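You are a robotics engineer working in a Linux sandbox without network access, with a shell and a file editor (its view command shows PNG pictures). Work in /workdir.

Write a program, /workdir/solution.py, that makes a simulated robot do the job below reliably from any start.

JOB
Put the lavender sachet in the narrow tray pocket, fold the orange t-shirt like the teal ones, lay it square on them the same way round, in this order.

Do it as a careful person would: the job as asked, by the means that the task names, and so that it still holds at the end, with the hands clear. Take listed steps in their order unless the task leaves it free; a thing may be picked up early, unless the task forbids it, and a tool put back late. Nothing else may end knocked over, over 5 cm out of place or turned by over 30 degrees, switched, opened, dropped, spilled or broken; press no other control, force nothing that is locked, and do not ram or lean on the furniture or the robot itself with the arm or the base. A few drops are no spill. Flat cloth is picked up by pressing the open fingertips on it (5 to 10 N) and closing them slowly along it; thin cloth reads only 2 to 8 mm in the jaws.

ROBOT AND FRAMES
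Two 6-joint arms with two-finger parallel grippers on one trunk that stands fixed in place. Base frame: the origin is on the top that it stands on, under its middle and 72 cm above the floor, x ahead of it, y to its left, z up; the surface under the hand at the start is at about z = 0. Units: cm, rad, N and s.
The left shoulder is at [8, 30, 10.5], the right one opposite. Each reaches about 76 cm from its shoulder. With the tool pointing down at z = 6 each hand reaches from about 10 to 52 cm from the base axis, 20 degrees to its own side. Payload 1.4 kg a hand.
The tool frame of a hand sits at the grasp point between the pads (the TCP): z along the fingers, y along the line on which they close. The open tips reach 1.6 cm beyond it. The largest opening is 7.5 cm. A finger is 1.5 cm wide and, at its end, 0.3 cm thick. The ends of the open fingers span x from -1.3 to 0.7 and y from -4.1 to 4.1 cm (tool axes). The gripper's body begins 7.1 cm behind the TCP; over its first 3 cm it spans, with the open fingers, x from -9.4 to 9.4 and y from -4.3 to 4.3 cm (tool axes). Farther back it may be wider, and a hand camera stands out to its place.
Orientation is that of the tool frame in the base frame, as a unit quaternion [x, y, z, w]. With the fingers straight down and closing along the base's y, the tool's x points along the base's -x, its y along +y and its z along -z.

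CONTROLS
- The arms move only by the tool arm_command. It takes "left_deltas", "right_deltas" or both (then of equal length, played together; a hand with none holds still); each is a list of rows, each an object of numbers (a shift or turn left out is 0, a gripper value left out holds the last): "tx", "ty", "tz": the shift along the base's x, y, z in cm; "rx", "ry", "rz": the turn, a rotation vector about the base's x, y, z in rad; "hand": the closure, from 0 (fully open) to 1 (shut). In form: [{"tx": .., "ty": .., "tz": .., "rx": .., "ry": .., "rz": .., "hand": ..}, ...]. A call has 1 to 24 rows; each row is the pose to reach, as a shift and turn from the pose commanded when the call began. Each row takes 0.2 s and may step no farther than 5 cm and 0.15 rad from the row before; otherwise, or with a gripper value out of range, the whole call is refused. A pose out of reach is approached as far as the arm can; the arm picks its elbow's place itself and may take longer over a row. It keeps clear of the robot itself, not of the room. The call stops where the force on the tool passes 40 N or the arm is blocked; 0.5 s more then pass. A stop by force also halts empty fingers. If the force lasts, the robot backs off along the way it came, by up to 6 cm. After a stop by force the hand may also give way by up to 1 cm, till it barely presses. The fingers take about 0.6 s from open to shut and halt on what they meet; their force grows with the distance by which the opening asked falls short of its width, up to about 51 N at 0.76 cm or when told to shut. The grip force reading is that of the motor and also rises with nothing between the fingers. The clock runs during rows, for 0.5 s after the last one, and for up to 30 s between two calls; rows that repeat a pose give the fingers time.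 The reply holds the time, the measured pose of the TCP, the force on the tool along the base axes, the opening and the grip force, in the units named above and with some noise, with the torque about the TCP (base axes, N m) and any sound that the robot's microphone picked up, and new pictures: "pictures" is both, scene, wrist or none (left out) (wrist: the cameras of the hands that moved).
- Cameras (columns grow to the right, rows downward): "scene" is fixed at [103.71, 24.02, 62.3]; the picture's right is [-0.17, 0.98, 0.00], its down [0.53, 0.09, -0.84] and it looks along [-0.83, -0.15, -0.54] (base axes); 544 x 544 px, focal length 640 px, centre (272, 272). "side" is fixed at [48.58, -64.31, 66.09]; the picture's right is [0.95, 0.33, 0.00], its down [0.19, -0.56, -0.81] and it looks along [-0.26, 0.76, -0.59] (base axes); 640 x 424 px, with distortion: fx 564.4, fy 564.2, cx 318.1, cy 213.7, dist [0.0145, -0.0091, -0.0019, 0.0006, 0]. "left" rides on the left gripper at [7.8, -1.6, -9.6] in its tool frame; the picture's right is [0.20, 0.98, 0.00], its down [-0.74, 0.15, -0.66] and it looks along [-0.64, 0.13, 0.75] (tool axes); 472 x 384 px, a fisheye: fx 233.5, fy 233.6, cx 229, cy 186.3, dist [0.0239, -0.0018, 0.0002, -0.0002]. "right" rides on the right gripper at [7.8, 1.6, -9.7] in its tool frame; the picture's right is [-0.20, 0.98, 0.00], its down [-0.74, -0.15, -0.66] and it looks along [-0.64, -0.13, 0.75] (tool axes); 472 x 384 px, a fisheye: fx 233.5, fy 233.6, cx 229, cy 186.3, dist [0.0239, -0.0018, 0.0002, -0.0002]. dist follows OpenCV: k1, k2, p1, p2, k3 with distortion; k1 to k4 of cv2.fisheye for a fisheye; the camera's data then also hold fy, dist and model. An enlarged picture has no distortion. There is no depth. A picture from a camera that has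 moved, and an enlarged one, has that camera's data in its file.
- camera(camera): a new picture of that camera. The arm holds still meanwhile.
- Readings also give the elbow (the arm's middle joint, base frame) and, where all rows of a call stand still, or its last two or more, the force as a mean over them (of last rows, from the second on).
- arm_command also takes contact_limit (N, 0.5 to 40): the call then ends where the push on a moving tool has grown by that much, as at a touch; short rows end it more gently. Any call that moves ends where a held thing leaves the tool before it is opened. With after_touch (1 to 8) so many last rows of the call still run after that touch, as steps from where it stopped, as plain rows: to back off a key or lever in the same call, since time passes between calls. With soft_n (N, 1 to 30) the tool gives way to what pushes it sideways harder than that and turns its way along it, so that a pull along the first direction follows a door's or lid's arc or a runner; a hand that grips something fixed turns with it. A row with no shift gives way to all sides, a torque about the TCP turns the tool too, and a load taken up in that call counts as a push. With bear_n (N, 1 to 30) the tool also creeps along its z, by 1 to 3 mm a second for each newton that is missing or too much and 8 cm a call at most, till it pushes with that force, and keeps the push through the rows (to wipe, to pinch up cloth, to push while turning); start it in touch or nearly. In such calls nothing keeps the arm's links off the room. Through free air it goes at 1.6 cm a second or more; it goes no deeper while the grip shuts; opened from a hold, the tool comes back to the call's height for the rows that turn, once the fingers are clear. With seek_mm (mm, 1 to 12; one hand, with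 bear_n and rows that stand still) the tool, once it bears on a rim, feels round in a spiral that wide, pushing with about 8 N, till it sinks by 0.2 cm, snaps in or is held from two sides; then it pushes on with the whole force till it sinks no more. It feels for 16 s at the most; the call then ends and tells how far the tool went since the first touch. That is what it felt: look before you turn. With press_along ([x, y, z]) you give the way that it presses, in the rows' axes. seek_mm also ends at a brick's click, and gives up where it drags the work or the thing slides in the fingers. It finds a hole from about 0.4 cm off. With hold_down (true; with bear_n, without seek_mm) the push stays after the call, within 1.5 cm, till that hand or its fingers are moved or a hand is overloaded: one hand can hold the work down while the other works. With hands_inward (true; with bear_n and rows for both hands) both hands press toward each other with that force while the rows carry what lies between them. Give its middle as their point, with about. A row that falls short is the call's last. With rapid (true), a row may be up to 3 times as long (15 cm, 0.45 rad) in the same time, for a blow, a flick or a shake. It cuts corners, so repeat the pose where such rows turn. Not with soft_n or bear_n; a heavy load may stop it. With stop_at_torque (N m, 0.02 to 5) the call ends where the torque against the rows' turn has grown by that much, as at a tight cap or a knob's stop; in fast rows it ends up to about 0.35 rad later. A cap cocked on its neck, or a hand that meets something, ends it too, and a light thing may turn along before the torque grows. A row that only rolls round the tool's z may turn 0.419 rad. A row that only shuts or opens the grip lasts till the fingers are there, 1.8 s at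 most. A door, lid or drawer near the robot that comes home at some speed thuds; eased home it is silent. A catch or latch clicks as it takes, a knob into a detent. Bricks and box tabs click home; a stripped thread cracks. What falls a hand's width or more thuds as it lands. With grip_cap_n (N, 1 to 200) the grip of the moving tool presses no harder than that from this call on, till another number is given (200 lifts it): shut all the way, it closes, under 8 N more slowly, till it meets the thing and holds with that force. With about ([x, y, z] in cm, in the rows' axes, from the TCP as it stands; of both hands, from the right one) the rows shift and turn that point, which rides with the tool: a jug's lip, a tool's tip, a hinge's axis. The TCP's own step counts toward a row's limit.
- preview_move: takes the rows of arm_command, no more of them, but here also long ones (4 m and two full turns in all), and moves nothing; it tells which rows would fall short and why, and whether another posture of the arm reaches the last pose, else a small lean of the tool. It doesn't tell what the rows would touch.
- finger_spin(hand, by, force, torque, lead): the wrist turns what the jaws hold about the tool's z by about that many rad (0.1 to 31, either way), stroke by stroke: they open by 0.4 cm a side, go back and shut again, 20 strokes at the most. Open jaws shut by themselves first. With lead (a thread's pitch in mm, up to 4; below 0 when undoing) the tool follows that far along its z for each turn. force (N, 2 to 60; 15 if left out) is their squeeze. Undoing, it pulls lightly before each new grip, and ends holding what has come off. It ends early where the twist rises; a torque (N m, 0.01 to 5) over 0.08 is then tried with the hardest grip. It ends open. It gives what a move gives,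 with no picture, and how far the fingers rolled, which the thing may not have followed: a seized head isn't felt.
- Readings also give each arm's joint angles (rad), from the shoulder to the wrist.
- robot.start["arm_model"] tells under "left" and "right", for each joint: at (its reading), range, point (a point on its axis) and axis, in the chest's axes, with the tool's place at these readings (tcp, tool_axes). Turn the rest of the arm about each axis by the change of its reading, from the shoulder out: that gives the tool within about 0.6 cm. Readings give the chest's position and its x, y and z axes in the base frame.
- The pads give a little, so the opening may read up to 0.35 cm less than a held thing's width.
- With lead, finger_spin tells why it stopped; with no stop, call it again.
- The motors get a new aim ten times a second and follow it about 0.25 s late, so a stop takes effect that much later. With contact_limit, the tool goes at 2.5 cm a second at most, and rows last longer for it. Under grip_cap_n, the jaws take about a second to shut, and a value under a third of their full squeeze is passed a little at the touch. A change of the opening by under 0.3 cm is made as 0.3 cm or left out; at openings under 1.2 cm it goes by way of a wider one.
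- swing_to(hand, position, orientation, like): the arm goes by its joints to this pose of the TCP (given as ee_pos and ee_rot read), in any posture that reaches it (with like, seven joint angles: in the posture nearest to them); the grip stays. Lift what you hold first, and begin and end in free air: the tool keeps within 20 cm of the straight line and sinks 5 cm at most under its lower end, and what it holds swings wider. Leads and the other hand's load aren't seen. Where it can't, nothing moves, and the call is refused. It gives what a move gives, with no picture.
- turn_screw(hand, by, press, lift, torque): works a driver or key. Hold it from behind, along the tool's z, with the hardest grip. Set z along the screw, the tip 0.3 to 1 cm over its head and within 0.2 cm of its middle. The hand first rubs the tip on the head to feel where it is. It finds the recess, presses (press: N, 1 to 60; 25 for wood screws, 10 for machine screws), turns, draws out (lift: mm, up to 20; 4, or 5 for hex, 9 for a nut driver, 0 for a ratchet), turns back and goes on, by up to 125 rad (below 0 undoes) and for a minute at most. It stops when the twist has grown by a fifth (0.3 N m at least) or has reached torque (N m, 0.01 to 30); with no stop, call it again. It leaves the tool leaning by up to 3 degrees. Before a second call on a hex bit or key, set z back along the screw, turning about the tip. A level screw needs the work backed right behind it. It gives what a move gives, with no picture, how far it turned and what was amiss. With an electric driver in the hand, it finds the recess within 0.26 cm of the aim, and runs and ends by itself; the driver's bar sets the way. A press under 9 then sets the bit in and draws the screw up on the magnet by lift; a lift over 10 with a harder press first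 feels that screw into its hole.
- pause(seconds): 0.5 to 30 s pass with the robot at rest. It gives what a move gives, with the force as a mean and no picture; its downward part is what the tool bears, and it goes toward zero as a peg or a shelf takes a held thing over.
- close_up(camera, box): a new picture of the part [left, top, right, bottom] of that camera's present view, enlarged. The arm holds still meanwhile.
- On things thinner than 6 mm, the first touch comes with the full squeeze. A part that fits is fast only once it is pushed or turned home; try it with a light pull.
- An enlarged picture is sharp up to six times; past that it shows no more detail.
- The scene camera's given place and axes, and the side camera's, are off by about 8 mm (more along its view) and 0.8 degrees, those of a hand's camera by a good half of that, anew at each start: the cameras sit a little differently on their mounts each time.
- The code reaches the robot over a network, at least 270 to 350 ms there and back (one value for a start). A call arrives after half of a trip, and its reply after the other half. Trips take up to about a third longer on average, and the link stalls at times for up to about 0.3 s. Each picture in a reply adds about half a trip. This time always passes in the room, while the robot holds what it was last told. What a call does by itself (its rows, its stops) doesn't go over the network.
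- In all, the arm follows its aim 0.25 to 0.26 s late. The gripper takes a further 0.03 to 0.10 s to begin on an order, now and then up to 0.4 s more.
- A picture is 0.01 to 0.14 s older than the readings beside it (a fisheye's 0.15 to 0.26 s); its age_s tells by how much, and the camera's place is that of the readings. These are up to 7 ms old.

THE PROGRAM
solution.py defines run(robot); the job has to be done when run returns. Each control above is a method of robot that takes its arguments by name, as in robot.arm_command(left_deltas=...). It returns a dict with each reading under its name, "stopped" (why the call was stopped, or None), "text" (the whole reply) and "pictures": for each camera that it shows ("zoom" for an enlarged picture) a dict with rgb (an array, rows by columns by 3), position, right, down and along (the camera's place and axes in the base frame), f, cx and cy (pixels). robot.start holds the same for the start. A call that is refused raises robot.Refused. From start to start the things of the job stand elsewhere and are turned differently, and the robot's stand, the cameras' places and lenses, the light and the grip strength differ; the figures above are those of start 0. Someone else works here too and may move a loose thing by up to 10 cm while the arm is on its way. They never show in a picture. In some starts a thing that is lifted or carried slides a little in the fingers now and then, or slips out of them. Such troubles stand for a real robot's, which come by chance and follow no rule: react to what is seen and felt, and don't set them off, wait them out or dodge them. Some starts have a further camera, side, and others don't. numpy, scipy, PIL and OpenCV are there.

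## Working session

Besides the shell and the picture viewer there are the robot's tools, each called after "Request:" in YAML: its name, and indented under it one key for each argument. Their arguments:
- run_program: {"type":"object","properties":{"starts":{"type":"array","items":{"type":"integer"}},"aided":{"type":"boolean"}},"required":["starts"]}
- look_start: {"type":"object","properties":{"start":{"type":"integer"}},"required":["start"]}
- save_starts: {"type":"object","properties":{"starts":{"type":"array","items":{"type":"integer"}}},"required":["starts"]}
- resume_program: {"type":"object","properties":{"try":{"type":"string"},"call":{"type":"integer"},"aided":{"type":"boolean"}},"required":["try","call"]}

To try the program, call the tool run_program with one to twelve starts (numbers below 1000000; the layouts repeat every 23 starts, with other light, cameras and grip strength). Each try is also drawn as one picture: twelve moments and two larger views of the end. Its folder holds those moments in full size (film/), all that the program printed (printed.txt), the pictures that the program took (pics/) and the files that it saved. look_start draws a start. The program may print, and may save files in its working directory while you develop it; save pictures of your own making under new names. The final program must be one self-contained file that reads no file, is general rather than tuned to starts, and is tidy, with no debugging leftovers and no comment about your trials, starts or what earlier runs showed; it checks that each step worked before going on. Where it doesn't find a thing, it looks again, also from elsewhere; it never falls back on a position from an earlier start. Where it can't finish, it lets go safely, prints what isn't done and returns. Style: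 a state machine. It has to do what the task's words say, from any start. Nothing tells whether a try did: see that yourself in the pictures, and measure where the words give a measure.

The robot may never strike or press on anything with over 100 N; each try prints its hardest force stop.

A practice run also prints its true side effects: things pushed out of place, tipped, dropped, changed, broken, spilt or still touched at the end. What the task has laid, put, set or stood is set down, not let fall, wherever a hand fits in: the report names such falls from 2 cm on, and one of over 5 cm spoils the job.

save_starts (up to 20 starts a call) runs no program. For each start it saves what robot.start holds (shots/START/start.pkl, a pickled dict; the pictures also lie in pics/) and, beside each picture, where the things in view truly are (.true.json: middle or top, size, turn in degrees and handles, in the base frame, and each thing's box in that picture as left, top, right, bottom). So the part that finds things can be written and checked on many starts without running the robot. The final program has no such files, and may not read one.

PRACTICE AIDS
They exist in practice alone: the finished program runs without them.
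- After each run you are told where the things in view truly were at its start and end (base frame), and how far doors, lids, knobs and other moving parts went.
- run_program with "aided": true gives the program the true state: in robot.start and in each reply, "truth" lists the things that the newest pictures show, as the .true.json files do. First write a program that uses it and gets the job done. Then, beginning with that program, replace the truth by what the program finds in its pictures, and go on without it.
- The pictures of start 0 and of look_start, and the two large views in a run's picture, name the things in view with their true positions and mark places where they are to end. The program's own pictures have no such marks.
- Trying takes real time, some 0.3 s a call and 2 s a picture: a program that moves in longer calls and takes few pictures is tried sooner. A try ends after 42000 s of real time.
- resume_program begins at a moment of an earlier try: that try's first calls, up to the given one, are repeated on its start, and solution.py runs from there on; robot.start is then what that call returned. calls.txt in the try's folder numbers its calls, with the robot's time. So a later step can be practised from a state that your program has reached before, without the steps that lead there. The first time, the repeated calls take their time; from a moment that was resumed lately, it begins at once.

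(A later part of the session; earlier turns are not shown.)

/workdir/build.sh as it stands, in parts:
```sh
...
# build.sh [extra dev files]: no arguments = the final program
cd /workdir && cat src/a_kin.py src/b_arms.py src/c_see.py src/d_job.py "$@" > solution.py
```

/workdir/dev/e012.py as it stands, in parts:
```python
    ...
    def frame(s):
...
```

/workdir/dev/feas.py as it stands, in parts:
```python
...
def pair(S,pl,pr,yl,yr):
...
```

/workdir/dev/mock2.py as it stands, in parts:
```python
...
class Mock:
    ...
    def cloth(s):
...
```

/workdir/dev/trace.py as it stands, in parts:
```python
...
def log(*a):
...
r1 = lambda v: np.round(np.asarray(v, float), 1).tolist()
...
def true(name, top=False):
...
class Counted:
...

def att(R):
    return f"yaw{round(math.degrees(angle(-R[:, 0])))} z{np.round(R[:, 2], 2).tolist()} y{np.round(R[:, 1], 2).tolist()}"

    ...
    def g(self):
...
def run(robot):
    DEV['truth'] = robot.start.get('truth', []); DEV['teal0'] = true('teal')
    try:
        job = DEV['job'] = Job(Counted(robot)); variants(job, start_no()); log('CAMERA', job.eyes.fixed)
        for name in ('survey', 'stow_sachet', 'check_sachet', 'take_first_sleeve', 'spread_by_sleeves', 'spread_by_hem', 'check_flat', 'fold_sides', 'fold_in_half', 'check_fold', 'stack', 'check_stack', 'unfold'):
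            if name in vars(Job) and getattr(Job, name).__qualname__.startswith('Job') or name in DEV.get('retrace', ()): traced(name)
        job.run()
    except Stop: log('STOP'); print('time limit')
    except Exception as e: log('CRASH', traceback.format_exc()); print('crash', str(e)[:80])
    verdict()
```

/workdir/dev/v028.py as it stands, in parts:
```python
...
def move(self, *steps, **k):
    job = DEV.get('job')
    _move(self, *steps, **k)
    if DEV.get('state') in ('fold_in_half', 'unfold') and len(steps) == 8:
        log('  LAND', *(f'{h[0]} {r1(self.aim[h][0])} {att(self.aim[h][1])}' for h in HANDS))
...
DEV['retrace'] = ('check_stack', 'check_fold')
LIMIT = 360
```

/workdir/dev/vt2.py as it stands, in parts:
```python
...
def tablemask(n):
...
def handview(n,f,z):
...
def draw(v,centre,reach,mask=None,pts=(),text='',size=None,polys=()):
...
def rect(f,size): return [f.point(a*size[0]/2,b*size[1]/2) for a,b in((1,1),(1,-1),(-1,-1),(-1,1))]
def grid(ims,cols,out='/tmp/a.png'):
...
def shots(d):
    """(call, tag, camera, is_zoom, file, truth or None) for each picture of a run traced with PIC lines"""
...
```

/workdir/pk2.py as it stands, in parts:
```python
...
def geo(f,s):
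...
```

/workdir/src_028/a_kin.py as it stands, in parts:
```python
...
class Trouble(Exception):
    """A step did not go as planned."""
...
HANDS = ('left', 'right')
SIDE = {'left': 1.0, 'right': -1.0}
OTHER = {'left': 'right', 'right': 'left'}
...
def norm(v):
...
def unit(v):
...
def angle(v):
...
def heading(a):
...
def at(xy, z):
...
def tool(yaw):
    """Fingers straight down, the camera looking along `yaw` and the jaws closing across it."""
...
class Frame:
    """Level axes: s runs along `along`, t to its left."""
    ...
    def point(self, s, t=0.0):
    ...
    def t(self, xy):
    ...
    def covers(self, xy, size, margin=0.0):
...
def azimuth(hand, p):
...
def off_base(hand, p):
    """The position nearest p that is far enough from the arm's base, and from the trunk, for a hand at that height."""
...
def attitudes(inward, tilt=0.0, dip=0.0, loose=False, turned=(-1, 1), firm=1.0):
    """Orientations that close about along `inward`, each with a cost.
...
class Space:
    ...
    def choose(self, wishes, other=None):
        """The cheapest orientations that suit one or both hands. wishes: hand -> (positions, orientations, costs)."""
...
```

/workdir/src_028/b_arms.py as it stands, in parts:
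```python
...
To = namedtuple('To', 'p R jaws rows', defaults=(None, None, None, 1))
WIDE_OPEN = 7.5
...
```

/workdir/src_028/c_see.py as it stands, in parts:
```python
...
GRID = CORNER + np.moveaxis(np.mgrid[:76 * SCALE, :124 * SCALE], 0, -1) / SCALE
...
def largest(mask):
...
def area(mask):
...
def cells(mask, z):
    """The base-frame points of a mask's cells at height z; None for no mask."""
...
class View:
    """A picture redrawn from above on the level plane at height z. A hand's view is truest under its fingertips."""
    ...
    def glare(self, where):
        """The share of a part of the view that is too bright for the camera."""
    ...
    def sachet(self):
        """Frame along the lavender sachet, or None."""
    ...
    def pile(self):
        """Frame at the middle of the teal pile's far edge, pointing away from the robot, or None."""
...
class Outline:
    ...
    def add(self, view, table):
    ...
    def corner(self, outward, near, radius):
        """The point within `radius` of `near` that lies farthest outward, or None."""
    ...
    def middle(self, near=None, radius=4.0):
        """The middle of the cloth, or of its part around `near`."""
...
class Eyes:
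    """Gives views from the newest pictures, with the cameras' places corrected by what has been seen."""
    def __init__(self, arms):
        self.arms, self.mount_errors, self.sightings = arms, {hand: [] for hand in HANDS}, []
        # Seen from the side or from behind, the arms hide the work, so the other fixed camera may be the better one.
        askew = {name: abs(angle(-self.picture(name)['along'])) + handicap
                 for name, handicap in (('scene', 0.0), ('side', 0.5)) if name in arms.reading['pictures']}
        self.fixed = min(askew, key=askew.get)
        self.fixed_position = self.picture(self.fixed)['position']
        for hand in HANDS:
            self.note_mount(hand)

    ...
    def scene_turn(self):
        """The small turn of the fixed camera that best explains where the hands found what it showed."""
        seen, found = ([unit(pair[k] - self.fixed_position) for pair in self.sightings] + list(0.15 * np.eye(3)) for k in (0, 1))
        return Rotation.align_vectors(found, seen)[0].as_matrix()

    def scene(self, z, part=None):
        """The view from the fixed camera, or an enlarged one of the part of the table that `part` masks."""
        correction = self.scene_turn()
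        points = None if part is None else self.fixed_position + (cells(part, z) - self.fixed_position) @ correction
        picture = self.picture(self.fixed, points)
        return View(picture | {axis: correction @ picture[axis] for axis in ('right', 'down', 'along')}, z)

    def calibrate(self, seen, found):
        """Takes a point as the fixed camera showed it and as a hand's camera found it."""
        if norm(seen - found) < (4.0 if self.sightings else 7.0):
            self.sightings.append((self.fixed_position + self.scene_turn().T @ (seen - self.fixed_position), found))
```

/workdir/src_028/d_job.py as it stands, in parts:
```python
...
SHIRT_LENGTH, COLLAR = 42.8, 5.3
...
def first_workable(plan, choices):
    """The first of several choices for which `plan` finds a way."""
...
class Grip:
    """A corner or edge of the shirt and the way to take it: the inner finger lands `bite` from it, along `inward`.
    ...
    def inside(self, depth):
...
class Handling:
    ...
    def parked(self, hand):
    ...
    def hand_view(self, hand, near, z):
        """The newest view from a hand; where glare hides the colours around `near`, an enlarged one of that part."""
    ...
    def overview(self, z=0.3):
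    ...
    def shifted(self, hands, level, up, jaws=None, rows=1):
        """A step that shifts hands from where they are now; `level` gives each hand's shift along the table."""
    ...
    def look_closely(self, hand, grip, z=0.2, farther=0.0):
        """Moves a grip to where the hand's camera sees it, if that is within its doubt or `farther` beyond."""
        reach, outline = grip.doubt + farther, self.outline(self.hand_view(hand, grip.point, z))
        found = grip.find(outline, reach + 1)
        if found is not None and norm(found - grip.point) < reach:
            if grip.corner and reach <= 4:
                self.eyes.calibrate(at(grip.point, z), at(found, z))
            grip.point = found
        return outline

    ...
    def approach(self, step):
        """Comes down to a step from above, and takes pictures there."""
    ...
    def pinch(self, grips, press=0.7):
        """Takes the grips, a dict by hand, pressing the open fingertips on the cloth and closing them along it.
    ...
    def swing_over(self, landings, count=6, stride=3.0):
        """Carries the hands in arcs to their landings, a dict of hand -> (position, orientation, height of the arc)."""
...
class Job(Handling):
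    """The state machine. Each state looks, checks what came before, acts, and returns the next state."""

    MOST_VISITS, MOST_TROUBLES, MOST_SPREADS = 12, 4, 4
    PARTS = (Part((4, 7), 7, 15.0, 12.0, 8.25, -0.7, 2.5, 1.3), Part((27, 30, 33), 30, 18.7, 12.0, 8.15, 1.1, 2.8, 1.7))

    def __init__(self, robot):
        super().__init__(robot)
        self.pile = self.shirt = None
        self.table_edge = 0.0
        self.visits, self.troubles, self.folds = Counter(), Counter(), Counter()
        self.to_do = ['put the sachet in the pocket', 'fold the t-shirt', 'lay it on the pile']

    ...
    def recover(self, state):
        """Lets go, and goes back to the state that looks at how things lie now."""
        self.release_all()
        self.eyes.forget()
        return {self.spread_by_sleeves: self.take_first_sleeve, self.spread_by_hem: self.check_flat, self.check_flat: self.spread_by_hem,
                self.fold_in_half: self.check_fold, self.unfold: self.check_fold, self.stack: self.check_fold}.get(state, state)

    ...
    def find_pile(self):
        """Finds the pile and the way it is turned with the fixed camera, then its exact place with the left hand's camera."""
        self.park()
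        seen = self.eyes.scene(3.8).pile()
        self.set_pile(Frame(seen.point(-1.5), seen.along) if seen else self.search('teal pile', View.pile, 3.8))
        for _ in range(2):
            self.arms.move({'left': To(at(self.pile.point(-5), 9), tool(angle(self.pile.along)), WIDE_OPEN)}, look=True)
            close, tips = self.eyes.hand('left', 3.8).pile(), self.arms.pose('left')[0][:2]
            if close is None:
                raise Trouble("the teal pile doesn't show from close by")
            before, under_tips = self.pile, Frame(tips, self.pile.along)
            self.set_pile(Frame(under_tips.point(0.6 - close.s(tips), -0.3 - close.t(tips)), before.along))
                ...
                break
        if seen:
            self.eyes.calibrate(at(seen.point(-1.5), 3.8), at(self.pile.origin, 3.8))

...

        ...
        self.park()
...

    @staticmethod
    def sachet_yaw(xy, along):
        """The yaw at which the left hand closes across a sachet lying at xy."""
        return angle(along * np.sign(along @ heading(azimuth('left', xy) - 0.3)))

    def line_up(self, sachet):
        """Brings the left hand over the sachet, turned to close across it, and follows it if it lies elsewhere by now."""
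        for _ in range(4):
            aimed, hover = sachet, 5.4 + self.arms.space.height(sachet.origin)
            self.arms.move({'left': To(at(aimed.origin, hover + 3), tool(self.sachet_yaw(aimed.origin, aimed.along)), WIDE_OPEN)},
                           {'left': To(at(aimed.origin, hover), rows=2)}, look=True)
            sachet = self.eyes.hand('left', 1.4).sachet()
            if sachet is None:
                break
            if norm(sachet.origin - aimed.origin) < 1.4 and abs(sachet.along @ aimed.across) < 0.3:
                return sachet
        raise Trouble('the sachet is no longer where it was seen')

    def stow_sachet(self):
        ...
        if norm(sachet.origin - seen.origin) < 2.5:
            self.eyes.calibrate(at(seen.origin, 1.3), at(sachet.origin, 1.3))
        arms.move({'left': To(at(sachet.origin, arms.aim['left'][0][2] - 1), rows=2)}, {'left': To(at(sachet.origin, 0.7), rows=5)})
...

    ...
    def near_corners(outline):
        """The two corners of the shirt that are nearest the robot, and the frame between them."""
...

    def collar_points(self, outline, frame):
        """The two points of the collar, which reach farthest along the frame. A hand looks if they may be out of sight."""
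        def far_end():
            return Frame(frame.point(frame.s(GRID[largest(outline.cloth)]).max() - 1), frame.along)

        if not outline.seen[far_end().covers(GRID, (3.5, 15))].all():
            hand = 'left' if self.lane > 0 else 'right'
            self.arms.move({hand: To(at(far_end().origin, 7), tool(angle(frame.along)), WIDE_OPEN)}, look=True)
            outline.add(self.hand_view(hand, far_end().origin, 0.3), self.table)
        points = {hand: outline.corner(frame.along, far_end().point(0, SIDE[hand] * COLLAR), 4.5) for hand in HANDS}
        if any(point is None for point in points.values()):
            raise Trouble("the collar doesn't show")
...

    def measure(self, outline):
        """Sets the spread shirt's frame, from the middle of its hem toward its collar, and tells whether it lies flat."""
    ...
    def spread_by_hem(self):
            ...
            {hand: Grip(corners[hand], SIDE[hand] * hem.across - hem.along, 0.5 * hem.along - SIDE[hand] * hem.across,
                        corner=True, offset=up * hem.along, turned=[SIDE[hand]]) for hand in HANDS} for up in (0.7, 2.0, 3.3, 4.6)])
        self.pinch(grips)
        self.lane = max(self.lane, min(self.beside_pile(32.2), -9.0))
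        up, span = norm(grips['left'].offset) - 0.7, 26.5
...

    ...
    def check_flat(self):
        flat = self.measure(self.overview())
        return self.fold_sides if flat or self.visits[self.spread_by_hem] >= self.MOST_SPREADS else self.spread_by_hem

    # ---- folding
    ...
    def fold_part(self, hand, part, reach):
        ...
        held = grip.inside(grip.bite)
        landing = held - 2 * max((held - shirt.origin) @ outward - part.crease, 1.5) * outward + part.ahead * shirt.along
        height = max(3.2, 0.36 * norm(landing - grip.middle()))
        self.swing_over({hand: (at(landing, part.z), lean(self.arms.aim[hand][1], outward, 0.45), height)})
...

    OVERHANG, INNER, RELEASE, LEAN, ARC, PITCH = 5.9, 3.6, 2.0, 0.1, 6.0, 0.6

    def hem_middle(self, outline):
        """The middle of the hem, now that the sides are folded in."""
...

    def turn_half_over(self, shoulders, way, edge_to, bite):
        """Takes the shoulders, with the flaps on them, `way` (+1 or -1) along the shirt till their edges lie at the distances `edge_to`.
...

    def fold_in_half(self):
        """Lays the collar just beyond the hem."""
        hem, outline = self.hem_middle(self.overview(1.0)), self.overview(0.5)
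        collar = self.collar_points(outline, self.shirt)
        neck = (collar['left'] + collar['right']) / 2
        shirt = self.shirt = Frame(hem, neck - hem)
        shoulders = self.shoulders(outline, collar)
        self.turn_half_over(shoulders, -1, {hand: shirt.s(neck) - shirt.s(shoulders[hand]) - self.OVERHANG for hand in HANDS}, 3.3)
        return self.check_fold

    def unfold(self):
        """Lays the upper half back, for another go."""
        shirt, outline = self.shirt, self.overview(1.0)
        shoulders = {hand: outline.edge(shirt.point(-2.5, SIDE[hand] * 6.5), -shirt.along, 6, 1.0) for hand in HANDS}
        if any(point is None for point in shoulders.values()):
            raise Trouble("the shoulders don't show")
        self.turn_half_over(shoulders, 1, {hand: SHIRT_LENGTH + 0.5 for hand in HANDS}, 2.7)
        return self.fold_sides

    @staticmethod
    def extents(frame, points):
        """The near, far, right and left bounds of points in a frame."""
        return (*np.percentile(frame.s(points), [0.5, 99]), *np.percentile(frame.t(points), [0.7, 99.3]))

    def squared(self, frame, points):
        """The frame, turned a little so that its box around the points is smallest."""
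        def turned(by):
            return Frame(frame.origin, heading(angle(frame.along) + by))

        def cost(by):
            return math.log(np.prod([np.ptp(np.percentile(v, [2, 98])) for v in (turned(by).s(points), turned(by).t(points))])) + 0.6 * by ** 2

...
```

View /tmp/a.png

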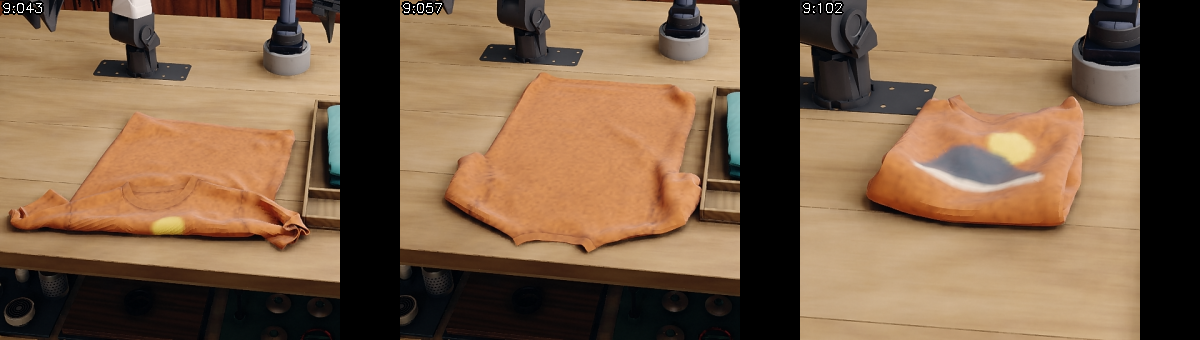

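```bash
cd /workdir && python - <<'E'
import re
def sub(f,a,b,c=1):
    s=open(f).read(); assert s.count(a)>=1,(f,a); open(f,'w').write(s.replace(a,b,c))
C='src/c_see.py'; D='src/d_job.py'
sub(C,'''        self.fixed_position = self.picture(self.fixed)['position']
''','''        self.fixed_position, self.correction = self.picture(self.fixed)['position'], np.eye(3)
''')
sub(C,'''        """The small turn of the fixed camera that best explains where the hands found what it showed."""
        seen, found = ([unit(pair[k] - self.fixed_position) for pair in self.sightings] + list(0.15 * np.eye(3)) for k in (0, 1))
        return Rotation.align_vectors(found, seen)[0].as_matrix()
''','''        """The small turn of the fixed camera that best explains where the hands found what it showed."""
        seen, found, weights = zip(*self.sightings, *((axis, axis, 0.15) for axis in np.eye(3)))
        return Rotation.align_vectors(found, seen, weights)[0].as_matrix()
''')
sub(C,'''        correction = self.scene_turn()
        points = None if part is None else self.fixed_position + (cells(part, z) - self.fixed_position) @ correction
        picture = self.picture(self.fixed, points)
        return View(picture | {axis: correction @ picture[axis] for axis in ('right', 'down', 'along')}, z)

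    def calibrate(self, seen, found):
        """Takes a point as the fixed camera showed it and as a hand's camera found it."""
        if norm(seen - found) < (4.0 if self.sightings else 7.0):
            self.sightings.append((self.fixed_position + self.scene_turn().T @ (seen - self.fixed_position), found))
''','''        self.correction = self.scene_turn()
        points = None if part is None else self.fixed_position + (cells(part, z) - self.fixed_position) @ self.correction
        picture = self.picture(self.fixed, points)
        return View(picture | {axis: self.correction @ picture[axis] for axis in ('right', 'down', 'along')}, z)

    def calibrate(self, seen, found, z, weight=1.0):
        """Takes a point at height z as the fixed camera last showed it and as a hand's camera found it."""
        seen, found = (at(xy, z) - self.fixed_position for xy in (seen, found))
        if norm(seen - found) < 7.0:
            self.sightings.append((unit(seen @ self.correction), unit(found), weight))
''')
sub(D,'''            if grip.corner and reach <= 4:
                self.eyes.calibrate(at(grip.point, z), at(found, z))
            grip.point = found
''','''            grip.point = found
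''')
sub(D,"self.eyes.calibrate(at(seen.point(-1.5), 3.8), at(self.pile.origin, 3.8))","self.eyes.calibrate(seen.point(-1.5), self.pile.origin, 3.8)")
sub(D,"self.eyes.calibrate(at(seen.origin, 1.3), at(sachet.origin, 1.3))","self.eyes.calibrate(seen.origin, sachet.origin, 1.3, weight=0.5)")
sub(D,'''        """The two points of the collar, which reach farthest along the frame. A hand looks if they may be out of sight."""
        def far_end():
            return Frame(frame.point(frame.s(GRID[largest(outline.cloth)]).max() - 1), frame.along)

        if not outline.seen[far_end().covers(GRID, (3.5, 15))].all():
            hand = 'left' if self.lane > 0 else 'right'
            self.arms.move({hand: To(at(far_end().origin, 7), tool(angle(frame.along)), WIDE_OPEN)}, look=True)
            outline.add(self.hand_view(hand, far_end().origin, 0.3), self.table)
        points = {hand: outline.corner(frame.along, far_end().point(0, SIDE[hand] * COLLAR), 4.5) for hand in HANDS}
''','''        """The two points of the collar, which reach farthest along the frame. A hand looks if they may be out of sight."""
        if not self.shows_collar(outline, frame):
            outline.add(self.view_of_collar(self.far_end(outline, frame)), self.table)
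        points = {hand: outline.corner(frame.along, self.far_end(outline, frame).point(0, SIDE[hand] * COLLAR), 4.5) for hand in HANDS}
''')
sub(D,'''    def collar_points(self, outline, frame):
''','''    @staticmethod
    def far_end(outline, frame):
        if not outline.cloth.any():
            raise Trouble("the collar doesn't show")
        return Frame(frame.point(frame.s(GRID[largest(outline.cloth)]).max() - 1), frame.along)

    def shows_collar(self, outline, frame):
        return outline.seen[self.far_end(outline, frame).covers(GRID, (3.5, 15))].all()

    def view_of_collar(self, far_end):
        hand = 'left' if self.lane > 0 else 'right'
        self.arms.move({OTHER[hand]: self.parked(OTHER[hand]), hand: To(at(far_end.origin, 6), tool(angle(far_end.along)), WIDE_OPEN)}, look=True)
        return self.hand_view(hand, far_end.origin, 0.3)

    def collar_points(self, outline, frame):
''')
sub(D,'''                        corner=True, offset=up * hem.along, turned=[SIDE[hand]]) for hand in HANDS} for up in (0.7, 2.0, 3.3, 4.6)])
        self.pinch(grips)
''','''                        corner=True, offset=up * hem.along, doubt=6.0, turned=[SIDE[hand]]) for hand in HANDS} for up in (0.7, 2.0, 3.3, 4.6)])
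        self.pinch(grips)
        for hand in HANDS:
            self.eyes.calibrate(corners[hand], grips[hand].point, 0.3)
''')
sub(D,'''        return self.fold_sides if flat or self.visits[self.spread_by_hem] >= self.MOST_SPREADS else self.spread_by_hem
''','''        return self.sight_shirt if flat or self.visits[self.spread_by_hem] >= self.MOST_SPREADS else self.spread_by_hem

    def sight_shirt(self):
        """Lets the hands find the hem's corners and the collar's points, which sets the fixed camera right for the folding."""
        outline, shirt = self.overview(), self.shirt
        corners = self.near_corners(outline)[0]
        places = {hand: off_base(hand, at(corners[hand] + 2 * shirt.along, 5.5)) for hand in HANDS}
        self.approach({hand: To(p, tool(azimuth(hand, p) + 0.9 * SIDE[hand]), WIDE_OPEN) for hand, p in places.items()})
        for hand, seen in corners.items():
            found = self.outline(self.hand_view(hand, seen, 0.3)).corner(unit(SIDE[hand] * shirt.across - 1.2 * shirt.along), seen, 6)
            if found is not None:
                self.eyes.calibrate(seen, found, 0.3, weight=4.0)
        if self.shows_collar(outline, shirt):
            seen = self.collar_points(outline, shirt)
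            found = self.collar_points(self.outline(self.view_of_collar(self.far_end(outline, shirt))), shirt)
            for hand in HANDS:
                self.eyes.calibrate(seen[hand], found[hand], 0.3, weight=1.5)
        self.measure(self.overview())
        return self.fold_sides
''')
sub(D,'''                self.fold_in_half: self.check_fold, self.unfold: self.check_fold, self.stack: self.check_fold}.get(state, state)''',
'''                self.sight_shirt: self.fold_sides, self.fold_in_half: self.check_fold, self.stack: self.check_fold}.get(state, state)''')
s=open(D).read()
a=s.index("    def turn_half_over"); b=s.index("    @staticmethod\n    def extents")
s=s[:a]+'''    def fold_in_half(self):
        """Takes the shoulders, with the flaps on them, and lays the collar just beyond the hem."""
        hem, outline = self.hem_middle(self.overview(1.0)), self.overview(0.5)
        collar = self.collar_points(outline, self.shirt)
        neck = (collar['left'] + collar['right']) / 2
        shirt = self.shirt = Frame(hem, neck - hem)
        shoulders, back, outward = self.shoulders(outline, collar), -shirt.along, {hand: SIDE[hand] * shirt.across for hand in HANDS}
        grips = first_workable(self.pinch_attitudes, [
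            {hand: Grip(shoulders[hand], shirt.along, back - 0.55 * outward[hand], offset=deeper * back, opening=4.6, doubt=2.5,
                        rock=0.8 * dip, dip=dip, tilt=0.4, turned=[SIDE[hand]]) for hand in HANDS}
            for dip, deeper in ((0.3, 0), (0.15, 0), (0.15, 1), (0.05, 1), (0.05, 2), (0.05, 3))])
        self.pinch(grips, press=1.3)
        below_neck = {hand: shirt.s(neck) - shirt.s(shoulders[hand]) + shirt.s(grip.point) - shirt.s(grip.inside(grip.bite))
                      for hand, grip in grips.items()}
        landings = {hand: at(shirt.point(below_neck[hand] - self.OVERHANG, shirt.t(grips[hand].middle()) + 0.25 * SIDE[hand]), 3.0) for hand in HANDS}

        def landing_attitudes(wipes):
            return self.arms.choose({hand: ([p, p + at(2.6 * wipes[hand], 0.6), p + at(2 * shirt.along, 4)],
                                            *attitudes(wipes[hand], 0.4, -0.2, True, [SIDE[hand]])) for hand, p in landings.items()})

        def step(along_wipe, up):
            return self.shifted(HANDS, lambda hand: along_wipe * wipes[hand], up, 3.4, 3)

        wipes = first_workable(landing_attitudes, [{hand: size * unit(back + out * outward[hand]) for hand in HANDS}
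                                                   for size in (1.0, 0.4) for out in (0.55, -0.2, -0.6)])
        R = landing_attitudes(wipes)
        self.swing_over({hand: (landings[hand], R[hand], self.ARC) for hand in HANDS}, count=8, stride=3.5)
        self.arms.move(step(0.8, 0.1), step(2.6, 0.6), step(3.0, 7.5))
        return self.check_fold

'''+s[b:]
open(D,'w').write(s)
sub(D,"5.9, 3.6, 2.0, 0.1, 6.0, 0.6","5.9, 3.6, 2.0, 0.1, 10.0, 0.6")
sub(D,'''        landing = held - 2 * max((held - shirt.origin) @ outward - part.crease, 1.5) * outward + part.ahead * shirt.along
''','''        crease = part.crease - 0.4 * np.clip(part.unfolded - 1.2 - reach, 0, 2.5)
        landing = held - 2 * max((held - shirt.origin) @ outward - crease, 1.5) * outward + part.ahead * shirt.along
''')
sub(D,"8.25, -0.7, 2.5, 1.3)","8.2, -0.7, 2.5, 1.9)")
sub('dev/trace.py',"'check_flat', 'fold_sides'","'check_flat', 'sight_shirt', 'fold_sides'")
sub('dev/trace.py',"def att(R):",'''_cal = Eyes.calibrate
def calibrate(self, seen, found, z, weight=1.0):
    s = true('orange'); err = ''
    if s and z < 1:
        oc = np.array(s['own_corners'] + [s['neck']])[:, :2]; i = norm(oc - found).argmin(); err = f'corner{i} wrist_err {r1(found - oc[i])}'
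    log('  CAL', r1(seen), 'moved', r1(found - seen), 'w', weight, err); _cal(self, seen, found, z, weight)
Eyes.calibrate = calibrate

def att(R):''')
E
cat > dev/v029.py <<'E'

ORDER = [0, 1, 19, 9, 7, 21, 5, 2, 18, 13, 11, 12]
def variants(job, n):
    v = ORDER.index(n) if n in ORDER else n
    job.ARC = (9.0, 11.0)[v % 2]
    z = (1.9, 1.9, 2.5, 2.5)[v % 4]
    job.PARTS = (job.PARTS[0]._replace(z=z), job.PARTS[1]._replace(z=z + 0.1))
    log('VARIANT arc', job.ARC, 'z', z)
E
sed -n '/^_move/,$p' dev/v028.py | sed -e "s/in ('fold_in_half', 'unfold')/== 'fold_in_half'/" -e '/self.REDO/d' -e 's/LIMIT = 360/LIMIT = 330/' >> dev/v029.py
./build.sh dev/trace.py dev/v029.py && cat dev/mock2.py | head -70; OMP_NUM_THREADS=1 timeout 550 python dev/mock2.py 2>&1 | tail -30
```

```text
"""Kinematic stand-in with synthetic pictures; the shirt's shape is scripted from the job's state."""
import sys,pickle,json,os,time,io,contextlib,numpy as np,cv2
from scipy.spatial.transform import Rotation as Rot
sys.path[:0]=['/workdir']
import solution as S
EDGE={0:62,1:62,2:62,3:62,4:62,5:67,6:62,7:62,8:62,9:60,10:67,11:62,12:62,13:59,14:62,15:54.5,16:67,17:62,18:59,19:62,20:62,21:62,22:62}
def rect(c,yaw,l,w): f=S.Frame(c[:2],S.heading(yaw)); return np.array([f.point(a*l/2,b*w/2) for a,b in((1,1),(1,-1),(-1,-1),(-1,1))])
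class Mock:
    class Refused(Exception): pass
    def __init__(s,n):
        s.n=n; s.start=pickle.load(open(f'/workdir/shots/{n}/start.pkl','rb')); s.T=json.load(open(f'/workdir/shots/{n}/pics/000_scene.true.json'))['things']; s.start['truth']=s.T
        s.t=0; s.cmd={h:(np.array(s.start[h+'_ee_pos']),Rot.from_quat(s.start[h+'_ee_rot'])) for h in S.HANDS}; s.notes={}; s.q={}; s.w={h:7.5 for h in S.HANDS}
        s.mount={h:(s.cmd[h][1].inv().apply(np.array(s.start['pictures'][h]['position'])-s.cmd[h][0]),{k:s.cmd[h][1].inv().apply(s.start['pictures'][h][k]) for k in('right','down','along')}) for h in S.HANDS}
        get=lambda k:max((t for t in s.T if k in t['name']),key=lambda t:t.get('centre',[0,0,0])[2]); s.pile=get('teal'); s.sachet=dict(get('sachet')); s.heap=get('orange'); s.stage='heap'; s.folded=set(); s.rays={}
    def cloth(s):
        job=S.DEV['job']; y=job.lane
        if s.stage=='heap':
            c=np.array(s.heap['centre'][:2]); k=np.array(s.heap['own_corners'][2][:2]); d=S.unit(k-c); e=S.left_of(d)
            return np.array([k,c+4*d+7*e,c-9*d+6*e,c-9*d-6*e,c+4*d-7*e]),0
        if s.stage=='one': y=s.cmd['left'][0][1]-17; return np.array([[25,y-6.5],[34,y-6.5],[38,y+10],[25,y+10]]),0
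        far=min(55,job.table_edge-3.5)
        if s.stage=='spread': return np.array([[far-26,y-15],[far-5,y-15],[far,y-23],[far,y+22],[far-5,y+15],[far-26,y+15]]),0
        if s.stage=='piled': return rect(s.pile['centre'],np.radians(s.pile['yaw']-90),22,18.5),6.5
        if s.stage=='half': return rect([s.hem+8.5,y],0,23,19.4),1
        side=lambda h:np.array(([[0,9.2],[38.7,9.2],[40.7,7.5],[42.5,5.3],[41.5,1]] if (h,1) in s.folded else ([[0,9.2],[10,9.5]] if (h,0) in s.folded else [[0,15]])+[[24,15],[24,19],[35,19],[40.7,7.5],[42.5,5.3],[41.5,1]]))*[1,S.SIDE[h]]
        return np.vstack([side('left'),side('right')[::-1]])+[s.hem,y],0
    def render(s,name,box=None):
        p=dict(s.start['pictures'][name])
        if box:
            H,W=p['rgb'].shape[:2]; k=min(W/(box[2]-box[0]),H/(box[3]-box[1])); p.update(f=p['f']*k,cx=W/2+(p['cx']-(box[0]+box[2])/2)*k,cy=H/2+(p['cy']-(box[1]+box[3])/2)*k)
        if name in S.HANDS:
            c,R=s.cmd[name]; p['position']=c+R.apply(s.mount[name][0]); p.update({k:R.apply(v) for k,v in s.mount[name][1].items()})
        H,W=p['rgb'].shape[:2]; v,u=np.mgrid[:H,:W]; x,y=(u-p['cx'])/p['f'],(v-p['cy'])/p['f']; z=np.ones_like(x)
        if name in S.HANDS:
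            td=np.hypot(x,y)+1e-9; t=td
            for _ in range(3): t=td/(1+p['dist'][0]*t*t+p['dist'][1]*t**4)
            x,y,z=x/td*np.sin(t),y/td*np.sin(t),np.cos(t)
        d=x[...,None]*np.array(p['right'])+y[...,None]*np.array(p['down'])+z[...,None]*np.array(p['along']); im=np.full((H,W,3),40,np.uint8); o=np.array(p['position'])-([0,0,S.droop(name,c)] if name in S.HANDS else 0)
        layers=[(np.array([[-10,-90],[EDGE[s.n%23],-90],[EDGE[s.n%23],90],[-10,90]]),0,(205,172,130)),(rect(s.pile['centre'],np.radians(s.pile['yaw']-90),22.1,17.5),3.8,(50,140,135)),
                (rect(s.sachet['centre'],np.radians(s.sachet['yaw']),6.2,4),1.4,(150,125,190))]
        if 'job' in S.DEV: layers.append((*s.cloth(),(220,135,75)))
        for poly,h,col in layers:
            k=(h-o[2])/np.minimum(d[...,2],-1e-3); g=((o[:2]+k[...,None]*d[...,:2]+[20,100])*8).astype(np.float32)
            m=np.zeros((1600,900),np.uint8); cv2.fillPoly(m,[np.round((poly+[20,100])*8).astype(np.int32)],1)
            im[cv2.remap(m,np.clip(g,-5,3000),None,cv2.INTER_NEAREST)>0]=col
        p['rgb']=np.clip(im+np.random.normal(0,2,im.shape),0,255).astype(np.uint8); return p
    def arm_command(s,pictures=None,**k):
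        r={'stopped':None,'text':'','truth':s.T}; old=dict(s.cmd); n=max(len(k.get(h+'_deltas',[])) for h in old); assert n<=24; st=S.DEV['state']
        for i in range(n):
            tips={}
            for h in old:
                if h+'_deltas' in k:
                    w=k[h+'_deltas'][i]; p=old[h][0]+[w['tx'],w['ty'],w['tz']]; R=Rot.from_rotvec([w['rx'],w['ry'],w['rz']])*old[h][1]
                    assert np.linalg.norm(p-s.cmd[h][0])<=5 and (R*s.cmd[h][1].inv()).magnitude()<=.15,(st,h,i); s.cmd[h]=(p,R)
                    was=s.w[h]; s.w[h]=max(7.5*(1-w['hand']),4.1 if st=='stow_sachet' else .3); tip=p+1.6*R.as_matrix()[:,2]
                    if st=='stow_sachet' and was<4.2<s.w[h]: s.sachet.update(centre=tip,yaw=np.degrees(S.angle(R.as_matrix()[:,0])))
                    if st=='take_first_sleeve' and was<.31 and tip[2]>20: s.stage='one'
                    if was<.31<s.w[h]:
                        if st=='spread_by_sleeves': s.stage='spread'
                        if st=='spread_by_hem': s.stage='flat'; s.hem=tip[0]-2.2
                        if st=='fold_sides': s.folded.add((h,int(tip[0]-s.hem>22)))
                        if st=='fold_in_half': s.stage='half'
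                        if st=='unfold': s.stage='flat'
                        if st=='stack': s.stage='piled'
                    if s.w[h]<.31<was: s.grabbed=dict(getattr(s,'grabbed',{}),**{h:tip[1]})
                M=s.cmd[h][1].as_matrix(); tips[h]=(s.cmd[h][0]+1.6*M[:,2],M); q=S.joints(h,*tips[h])
                if not ((q>S.Q_LOW-.02)&(q<S.Q_HIGH+.02)).all() and s.t>1: s.notes[st+' reach '+h[0]]=tips[h][0].round(0).tolist()
                if h in s.q and abs(q-s.q[h]).max()>.5: s.notes[st+' jump '+h[0]]=round(float(abs(q-s.q[h]).max()),2)
                s.q[h]=q
            g=S.gap(*(S.spheres(h,*tips[h]) for h in S.HANDS))
0 sim 216 cpu 9 piled {} Done.
1 sim 216 cpu 10 piled {} Done.
2 sim 218 cpu 10 piled {} Not done: lay it on the pile
3 sim 217 cpu 9 piled {} Done.
4 sim 219 cpu 10 piled {} Done.
5 sim 216 cpu 9 piled {} Done.
6 sim 220 cpu 12 piled {} Done.
7 sim 222 cpu 12 piled {} Not done: lay it on the pile
8 sim 219 cpu 11 piled {} Done.
9 sim 218 cpu 11 piled {} Not done: lay it on the pile
10 sim 217 cpu 9 piled {} Done.
11 sim 216 cpu 8 piled {} Done.
12 sim 220 cpu 10 piled {} Not done: lay it on the pile
13 sim 222 cpu 12 piled {} Not done: lay it on the pile
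14 sim 217 cpu 11 piled {} Done.
15 sim 224 cpu 9 piled {} Done.
16 sim 216 cpu 8 piled {} Done.
17 sim 220 cpu 8 piled {} Done.
18 sim 216 cpu 10 piled {} Done.
19 sim 220 cpu 9 piled {} Done.
20 sim 218 cpu 10 piled {} Done.
21 sim 223 cpu 11 piled {} Done.
22 sim 216 cpu 9 piled {} Done.
```

```bash
cd /workdir && grep -e CAL -e FOLD -e LAND /tmp/mock/start2/log.txt /tmp/mock/start9/log.txt /tmp/mock/start21/log.txt | cut -c11-200; awk '/STATE sight_shirt/,/STATE fold_sides/' /tmp/mock/start21/log.txt | cut -c1-200; cat fin.py; tail -22 dev/vt2.py
```

```text
start2/log.txt:  CAL [40.8, 21.0] moved [2.4, -0.0] w 1.0 
start2/log.txt:  CAL [52.9, 0.8] moved [-1.5, -0.3] w 0.5 
start2/log.txt:  CAL [31.2, 1.6] moved [-2.2, 0.1] w 1.0 corner2 wrist_err [-1.1, 23.8]
start2/log.txt:  CAL [31.2, -27.6] moved [-2.2, -1.1] w 1.0 corner4 wrist_err [1.3, 1.4]
start2/log.txt:  CAL [17.6, 3.4] moved [-1.1, -0.1] w 4.0 corner2 wrist_err [-13.6, 25.4]
start2/log.txt:  CAL [17.2, -26.0] moved [-1.0, -0.8] w 4.0 corner4 wrist_err [-11.5, 3.3]
start2/log.txt:  CAL [59.1, -6.8] moved [-0.8, -0.7] w 1.5 corner0 wrist_err [14.1, 22.2]
start2/log.txt:  CAL [59.1, -16.4] moved [-0.8, -0.3] w 1.5 corner0 wrist_err [14.1, 13.1]
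start2/log.txt:  LAND l [16.5, -3.8, 3.0] yaw-124 z[-0.03, -0.43, -0.9] y[0.85, -0.48, 0.2] r [16.6, -18.9, 3.0] yaw117 z[-0.46, 0.37, -0.81] y[-0.8, -0.56, 0.2]
start2/log.txt:  CAL [41.0, 20.7] moved [2.3, 0.2] w 1.0 
start2/log.txt:  FOLD [-1.4, -1.0] expected -0.5
start9/log.txt:  CAL [40.5, 18.8] moved [2.5, 0.1] w 1.0 
start9/log.txt:  CAL [52.3, 0.6] moved [-1.0, -0.7] w 0.5 
start9/log.txt:  CAL [31.4, -0.2] moved [-2.2, 0.5] w 1.0 corner2 wrist_err [2.4, 15.6]
start9/log.txt:  CAL [31.3, -29.1] moved [-1.5, -0.8] w 1.0 corner1 wrist_err [0.4, -3.2]
start9/log.txt:  CAL [18.8, 1.8] moved [-1.2, 0.0] w 4.0 corner2 wrist_err [-9.2, 17.2]
start9/log.txt:  CAL [18.6, -27.6] moved [-0.6, -0.4] w 4.0 corner4 wrist_err [-3.4, -6.2]
start9/log.txt:  CAL [60.4, -8.3] moved [-0.4, 0.1] w 1.5 corner0 wrist_err [23.5, 19.7]
start9/log.txt:  CAL [60.3, -18.0] moved [-0.2, 0.1] w 1.5 corner0 wrist_err [23.4, 10.0]
start9/log.txt:  LAND l [18.1, -5.3, 3.0] yaw-124 z[-0.03, -0.43, -0.9] y[0.85, -0.48, 0.2] r [18.1, -20.4, 3.0] yaw111 z[-0.41, 0.42, -0.81] y[-0.86, -0.46, 0.2]
start9/log.txt:  CAL [40.9, 18.8] moved [2.1, 0.0] w 1.0 
start9/log.txt:  FOLD [-1.3, -0.5] expected -0.5
start21/log.txt:  CAL [40.5, 18.8] moved [1.7, -1.4] w 1.0 
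start21/log.txt:  CAL [30.8, -2.8] moved [-1.6, -0.1] w 1.0 corner2 wrist_err [6.8, 15.0]
start21/log.txt:  CAL [30.6, -32.0] moved [-1.0, 1.4] w 1.0 corner1 wrist_err [-0.1, -3.7]
start21/log.txt:  CAL [19.8, -0.4] moved [-1.5, -0.5] w 4.0 corner2 wrist_err [-4.2, 16.9]
start21/log.txt:  CAL [19.6, -29.8] moved [0.0, 0.8] w 4.0 corner4 wrist_err [-0.7, -3.1]
start21/log.txt:  CAL [61.5, -10.7] moved [-0.4, 1.6] w 1.5 corner0 wrist_err [24.3, 15.9]
start21/log.txt:  CAL [61.5, -20.2] moved [-0.4, 1.4] w 1.5 corner0 wrist_err [24.3, 6.1]
start21/log.txt:  LAND l [17.9, -7.5, 3.0] yaw-122 z[-0.02, -0.43, -0.9] y[0.87, -0.45, 0.2] r [18.7, -22.4, 3.0] yaw82 z[-0.38, 0.45, -0.81] y[-0.92, -0.07, 0.39]
start21/log.txt:  CAL [40.2, 18.8] moved [2.1, -1.3] w 1.0 
start21/log.txt:  FOLD [-0.6, -0.5] expected -0.5
STATE sight_shirt frame [19.5, -15.1, -0.5]
  PIC 39 sight_shirt - left right
[96.6 real 0] n9 gap15.2 l cmd[21.8, -0.5, 5.5] at[21.8, -0.5, 5.5] Fz0 w7.5 r cmd[21.6, -29.8, 5.5] at[21.6, -29.8, 5.5] Fz0 w7.5 left/right
  CAL [19.8, -0.4] moved [-1.5, -0.5] w 4.0 corner2 wrist_err [-4.2, 16.9]
  CAL [19.6, -29.8] moved [0.0, 0.8] w 4.0 corner4 wrist_err [-0.7, -3.1]
  collar [[41.9, 4.7], [42.0, -4.7]]
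  PIC 40 sight_shirt - left right
[99.7 real 0] n11 gap14.7 l cmd[26.0, 11.2, 19.0] at[26.0, 11.2, 19.0] Fz0 w7.5 r cmd[60.6, -15.5, 6.0] at[60.6, -15.5, 6.0] Fz0 w7.5 left/right
  collar [[41.5, 6.3], [41.6, -3.4]]
  CAL [61.5, -10.7] moved [-0.4, 1.6] w 1.5 corner0 wrist_err [24.3, 15.9]
  CAL [61.5, -20.2] moved [-0.4, 1.4] w 1.5 corner0 wrist_err [24.3, 6.1]
[102.6 real 0] n10 gap24.5 l cmd[26.0, 11.2, 19.0] at[26.0, 11.2, 19.0] Fz0 w7.5 r cmd[26.0, -40.8, 19.0] at[26.0, -40.8, 19.0] Fz0 w7.5 
  PIC 42 sight_shirt scene scene
  PIC 43 sight_shirt scene zoom
TRUTH sight_shirt 102.59999999999998 43 {"name": "orange t-shirt", "centre": [29.0, -26.8, 3.2], "corners": [[18.5, -24.1, 0.2], [37.6, -35.4, 0.4], [39.8, -30.1, 0.4], [22.3, -15.9, 0.8]], "top_z": 1
  collar [[30.0, 4.5], [30.0, -5.0]]
  MEASURE hem [19.0, -14.9] dir 0.3 flat True area 1307 neck s,t [1.3, -11.0]
STATE fold_sides frame [19.0, -14.9, 0.3]
"""fin.py run starts: end zoom + top view from the left wrist"""
exec(open('/workdir/dev/vt2.py').read())
run=sys.argv[1]; ims=[]; C=int(os.environ.get('C',310))
for n in map(int,sys.argv[2:]):
    d=f'runs/{run}_start{n}'; L=open(d+'/log.txt').read().splitlines(); E=json.loads([l for l in L if l.startswith('END')][-1][4:]); S=shots(d)
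    z=[x for x in S if x[1]=='end']; c=np.zeros((C,2*C,3),np.uint8)
    if z:
        im=cv2.imread(z[-1][4]); s=C/max(im.shape[:2]); im=cv2.resize(im,None,fx=s,fy=s,interpolation=cv2.INTER_AREA)[:C,:C]; c[:im.shape[0],:im.shape[1]]=im
        t=max((t for t in E if 'teal' in t['name']),key=lambda t:t['centre'][2]); P=Frame(t['centre'][:2],heading(math.radians(t['yaw']-90)))
        f=[x for x in S if x[2]=='left' and not x[3]][-1][4]
        c[:,C:]=draw(handview(n,f,6.0),P.origin,16,size=C,text=str(n),polys=[(rect(P,(22.9,18.9)),(255,255,255))])
    ims.append(c)
grid(ims,int(os.environ.get('K',3)))
    L=open(d+'/log.txt').read().splitlines(); st=None; out=[]
    files={c:[f for f in sorted(glob.glob(d+f'/pics/*_{c}.png')) if no(f)>0] for c in('left','right','scene')}
    for l in L:
        if l.startswith('STATE'): st=l.split()[1]
        m=re.search(r' (scene|left|right|right/left|left/right)$',l) if l.startswith('[') else None
        if m:
            for c in m[1].split('/'):
                if files[c]: out.append((st,c,files[c].pop(0)))
    return out
def shots(d):
    """(call, tag, camera, is_zoom, file, truth or None) for each picture of a run traced with PIC lines"""
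    L=open(d+'/log.txt').read().splitlines(); files={}; out=[]
    for i,l in enumerate(L):
        if l.startswith('  PIC'):
            _,call,tag,cam,*names=l.split()
            for nm in names:
                fs=files.setdefault(nm,[f for f in sorted(glob.glob(d+f'/pics/*_{nm}.png')) if no(f)>0])
                t=json.loads(L[i+1][L[i+1].index('{'):]) if i+1<len(L) and L[i+1].startswith('TRUTH') else None
                if fs: out.append((int(call),tag,cam if nm=='zoom' else nm,nm=='zoom',fs.pop(0),t))
    return out
def stages(d): return [(tag,t,None,f) for _,tag,cam,z,f,t in shots(d) if t]
DROOP=3.3e-4
```

```bash
cd /workdir && cat > chk.py <<'E'
"""chk.py run starts: final extents from the wrist view"""
exec(open('/workdir/dev/vt2.py').read())
import pk2
ims=[]
for a in sys.argv[1:]:
    run,n=a.split(':'); n=int(n)
    d=f'runs/{run}_start{n}'; L=open(d+'/log.txt').read().splitlines(); E=json.loads([l for l in L if l.startswith('END')][-1][4:]); S=shots(d)
    z=[x for x in S if x[1]=='end']
    if not z: continue
    t=max((t for t in E if 'teal' in t['name']),key=lambda t:t['centre'][2]); P=Frame(t['centre'][:2],heading(math.radians(t['yaw']-90)))
    f=[x for x in S if x[2]=='left' and not x[3]][-1][4]; v=handview(n,f,6.5)
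    m=v.shirt(tablemask(n)|P.covers(GRID,(22.9,18.9),2.0)); g=pk2.geo(P,z[-1][5])
    if m is None: print(a,None); continue
    p=GRID[m]; e=(*np.percentile(P.s(p),[.5,99.5]),*np.percentile(P.t(p),[.5,99.5]))
    print(f"{a:8s} seen near{e[0]:6.1f} far{e[1]:5.1f} right{e[2]:6.1f} left{e[3]:5.1f} L{e[1]-e[0]:5.1f} W{e[3]-e[2]:5.1f} fill{area(m)/(e[1]-e[0])/(e[3]-e[2]):5.2f}| true near{g['neck']-1:6.1f} far{g['far']+.8:5.1f} right{min(g['fr'][1,1],g['nr'][1,1]):6.1f} left{max(g['fr'][0,1],g['nr'][0,1]):5.1f} glare{v.glare(P.covers(GRID,(22,18))):.2f}")
    ims.append(draw(v,P.origin,17,m,size=250,text=a,polys=[(rect(P,(22.9,18.9)),(255,255,255))]))
grid(ims,6)
E
python chk.py $(for r in 027 028; do ls runs | grep ^$r | sed 's/_start/:/'; done)
```

```text
027:0    seen near -10.6 far 11.6 right  -8.7 left 10.3 L 22.1 W 19.0 fill 0.88| true near -11.3 far 11.3 right  -8.9 left 10.4 glare0.64
027:10   seen near -10.4 far 10.3 right  -9.5 left  8.6 L 20.7 W 18.0 fill 0.93| true near -12.4 far 10.5 right  -9.2 left  9.6 glare0.04
027:114  seen near  -9.6 far 12.6 right -10.2 left  9.9 L 22.2 W 20.1 fill 0.90| true near -10.9 far 11.3 right  -9.4 left  9.9 glare0.00
027:127  seen near  -9.5 far 12.1 right  -9.6 left 10.4 L 21.6 W 20.0 fill 0.87| true near -10.8 far 11.1 right  -9.1 left 10.7 glare0.00
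027:13   seen near -10.2 far 10.4 right  -5.8 left  8.0 L 20.6 W 13.8 fill 0.31| true near -10.6 far 12.0 right  -9.5 left  8.1 glare0.82
027:15   seen near  -9.0 far 13.4 right  -4.5 left  9.1 L 22.4 W 13.6 fill 0.58| true near -11.2 far  9.2 right -10.3 left  9.9 glare0.84
027:16   seen near -10.5 far 11.3 right -11.4 left  8.8 L 21.8 W 20.2 fill 0.86| true near -11.1 far 10.6 right  -9.3 left  9.1 glare0.00
027:2    seen near -10.7 far 10.9 right -11.3 left  8.8 L 21.6 W 20.1 fill 0.87| true near -12.2 far  9.0 right -10.3 left 10.8 glare0.24
027:21   seen near  -7.2 far 12.4 right -11.1 left  9.3 L 19.6 W 20.4 fill 0.93| true near  -3.8 far 12.0 right  -9.7 left  9.0 glare0.00
027:5    seen near  -9.2 far 12.5 right  -9.3 left 10.2 L 21.7 W 19.5 fill 0.68| true near -10.6 far 11.0 right  -8.6 left 10.2 glare0.00
027:7    seen near -10.4 far 11.4 right -12.8 left  7.7 L 21.8 W 20.5 fill 0.74| true near -10.4 far 12.2 right -11.8 left  6.6 glare0.00
028:0    seen near -11.0 far 10.8 right  -9.5 left 10.7 L 21.7 W 20.3 fill 0.67| true near -11.3 far 10.2 right  -9.8 left  9.8 glare0.61
028:114  seen near  -9.0 far 12.4 right -10.6 left  9.2 L 21.4 W 19.9 fill 0.91| true near -10.4 far 11.4 right  -9.6 left  9.2 glare0.00
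028:15   seen near  -6.2 far 10.4 right  -8.3 left 13.3 L 16.6 W 21.6 fill 0.63| true near  -8.5 far  9.1 right  -5.1 left 14.0 glare0.59
028:16   seen near  -6.2 far  9.9 right -12.1 left  9.0 L 16.0 W 21.0 fill 0.81| true near  -5.9 far  8.9 right -10.2 left  7.5 glare0.00
028:18   seen near  -9.3 far 11.4 right  -8.5 left  9.4 L 20.8 W 17.8 fill 0.75| true near -10.3 far 11.2 right  -9.3 left  9.1 glare0.00
028:19   seen near  -8.8 far 10.8 right -10.5 left  8.2 L 19.6 W 18.7 fill 0.79| true near  -9.1 far 10.9 right  -9.9 left  8.9 glare0.04
028:2    seen near  -9.6 far 10.6 right -11.7 left  8.9 L 20.2 W 20.6 fill 0.74| true near -11.0 far  9.1 right -10.2 left  9.9 glare0.14
028:21   seen near  -9.7 far 10.9 right -11.0 left  9.8 L 20.6 W 20.8 fill 0.71| true near  -9.9 far 10.4 right  -9.7 left  9.4 glare0.00
028:5    seen near  -7.7 far 10.7 right -10.4 left  9.2 L 18.4 W 19.6 fill 0.73| true near  -8.6 far 10.7 right -10.2 left  9.2 glare0.00
028:7    seen near  -8.4 far 10.4 right -10.7 left  8.8 L 18.8 W 19.5 fill 0.78| true near  -8.8 far 10.9 right -10.2 left  8.0 glare0.01
028:9    seen near  -7.3 far 13.1 right  -9.3 left  9.6 L 20.4 W 19.0 fill 0.69| true near  -8.6 far 13.0 right  -9.1 left  9.6 glare0.66
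```

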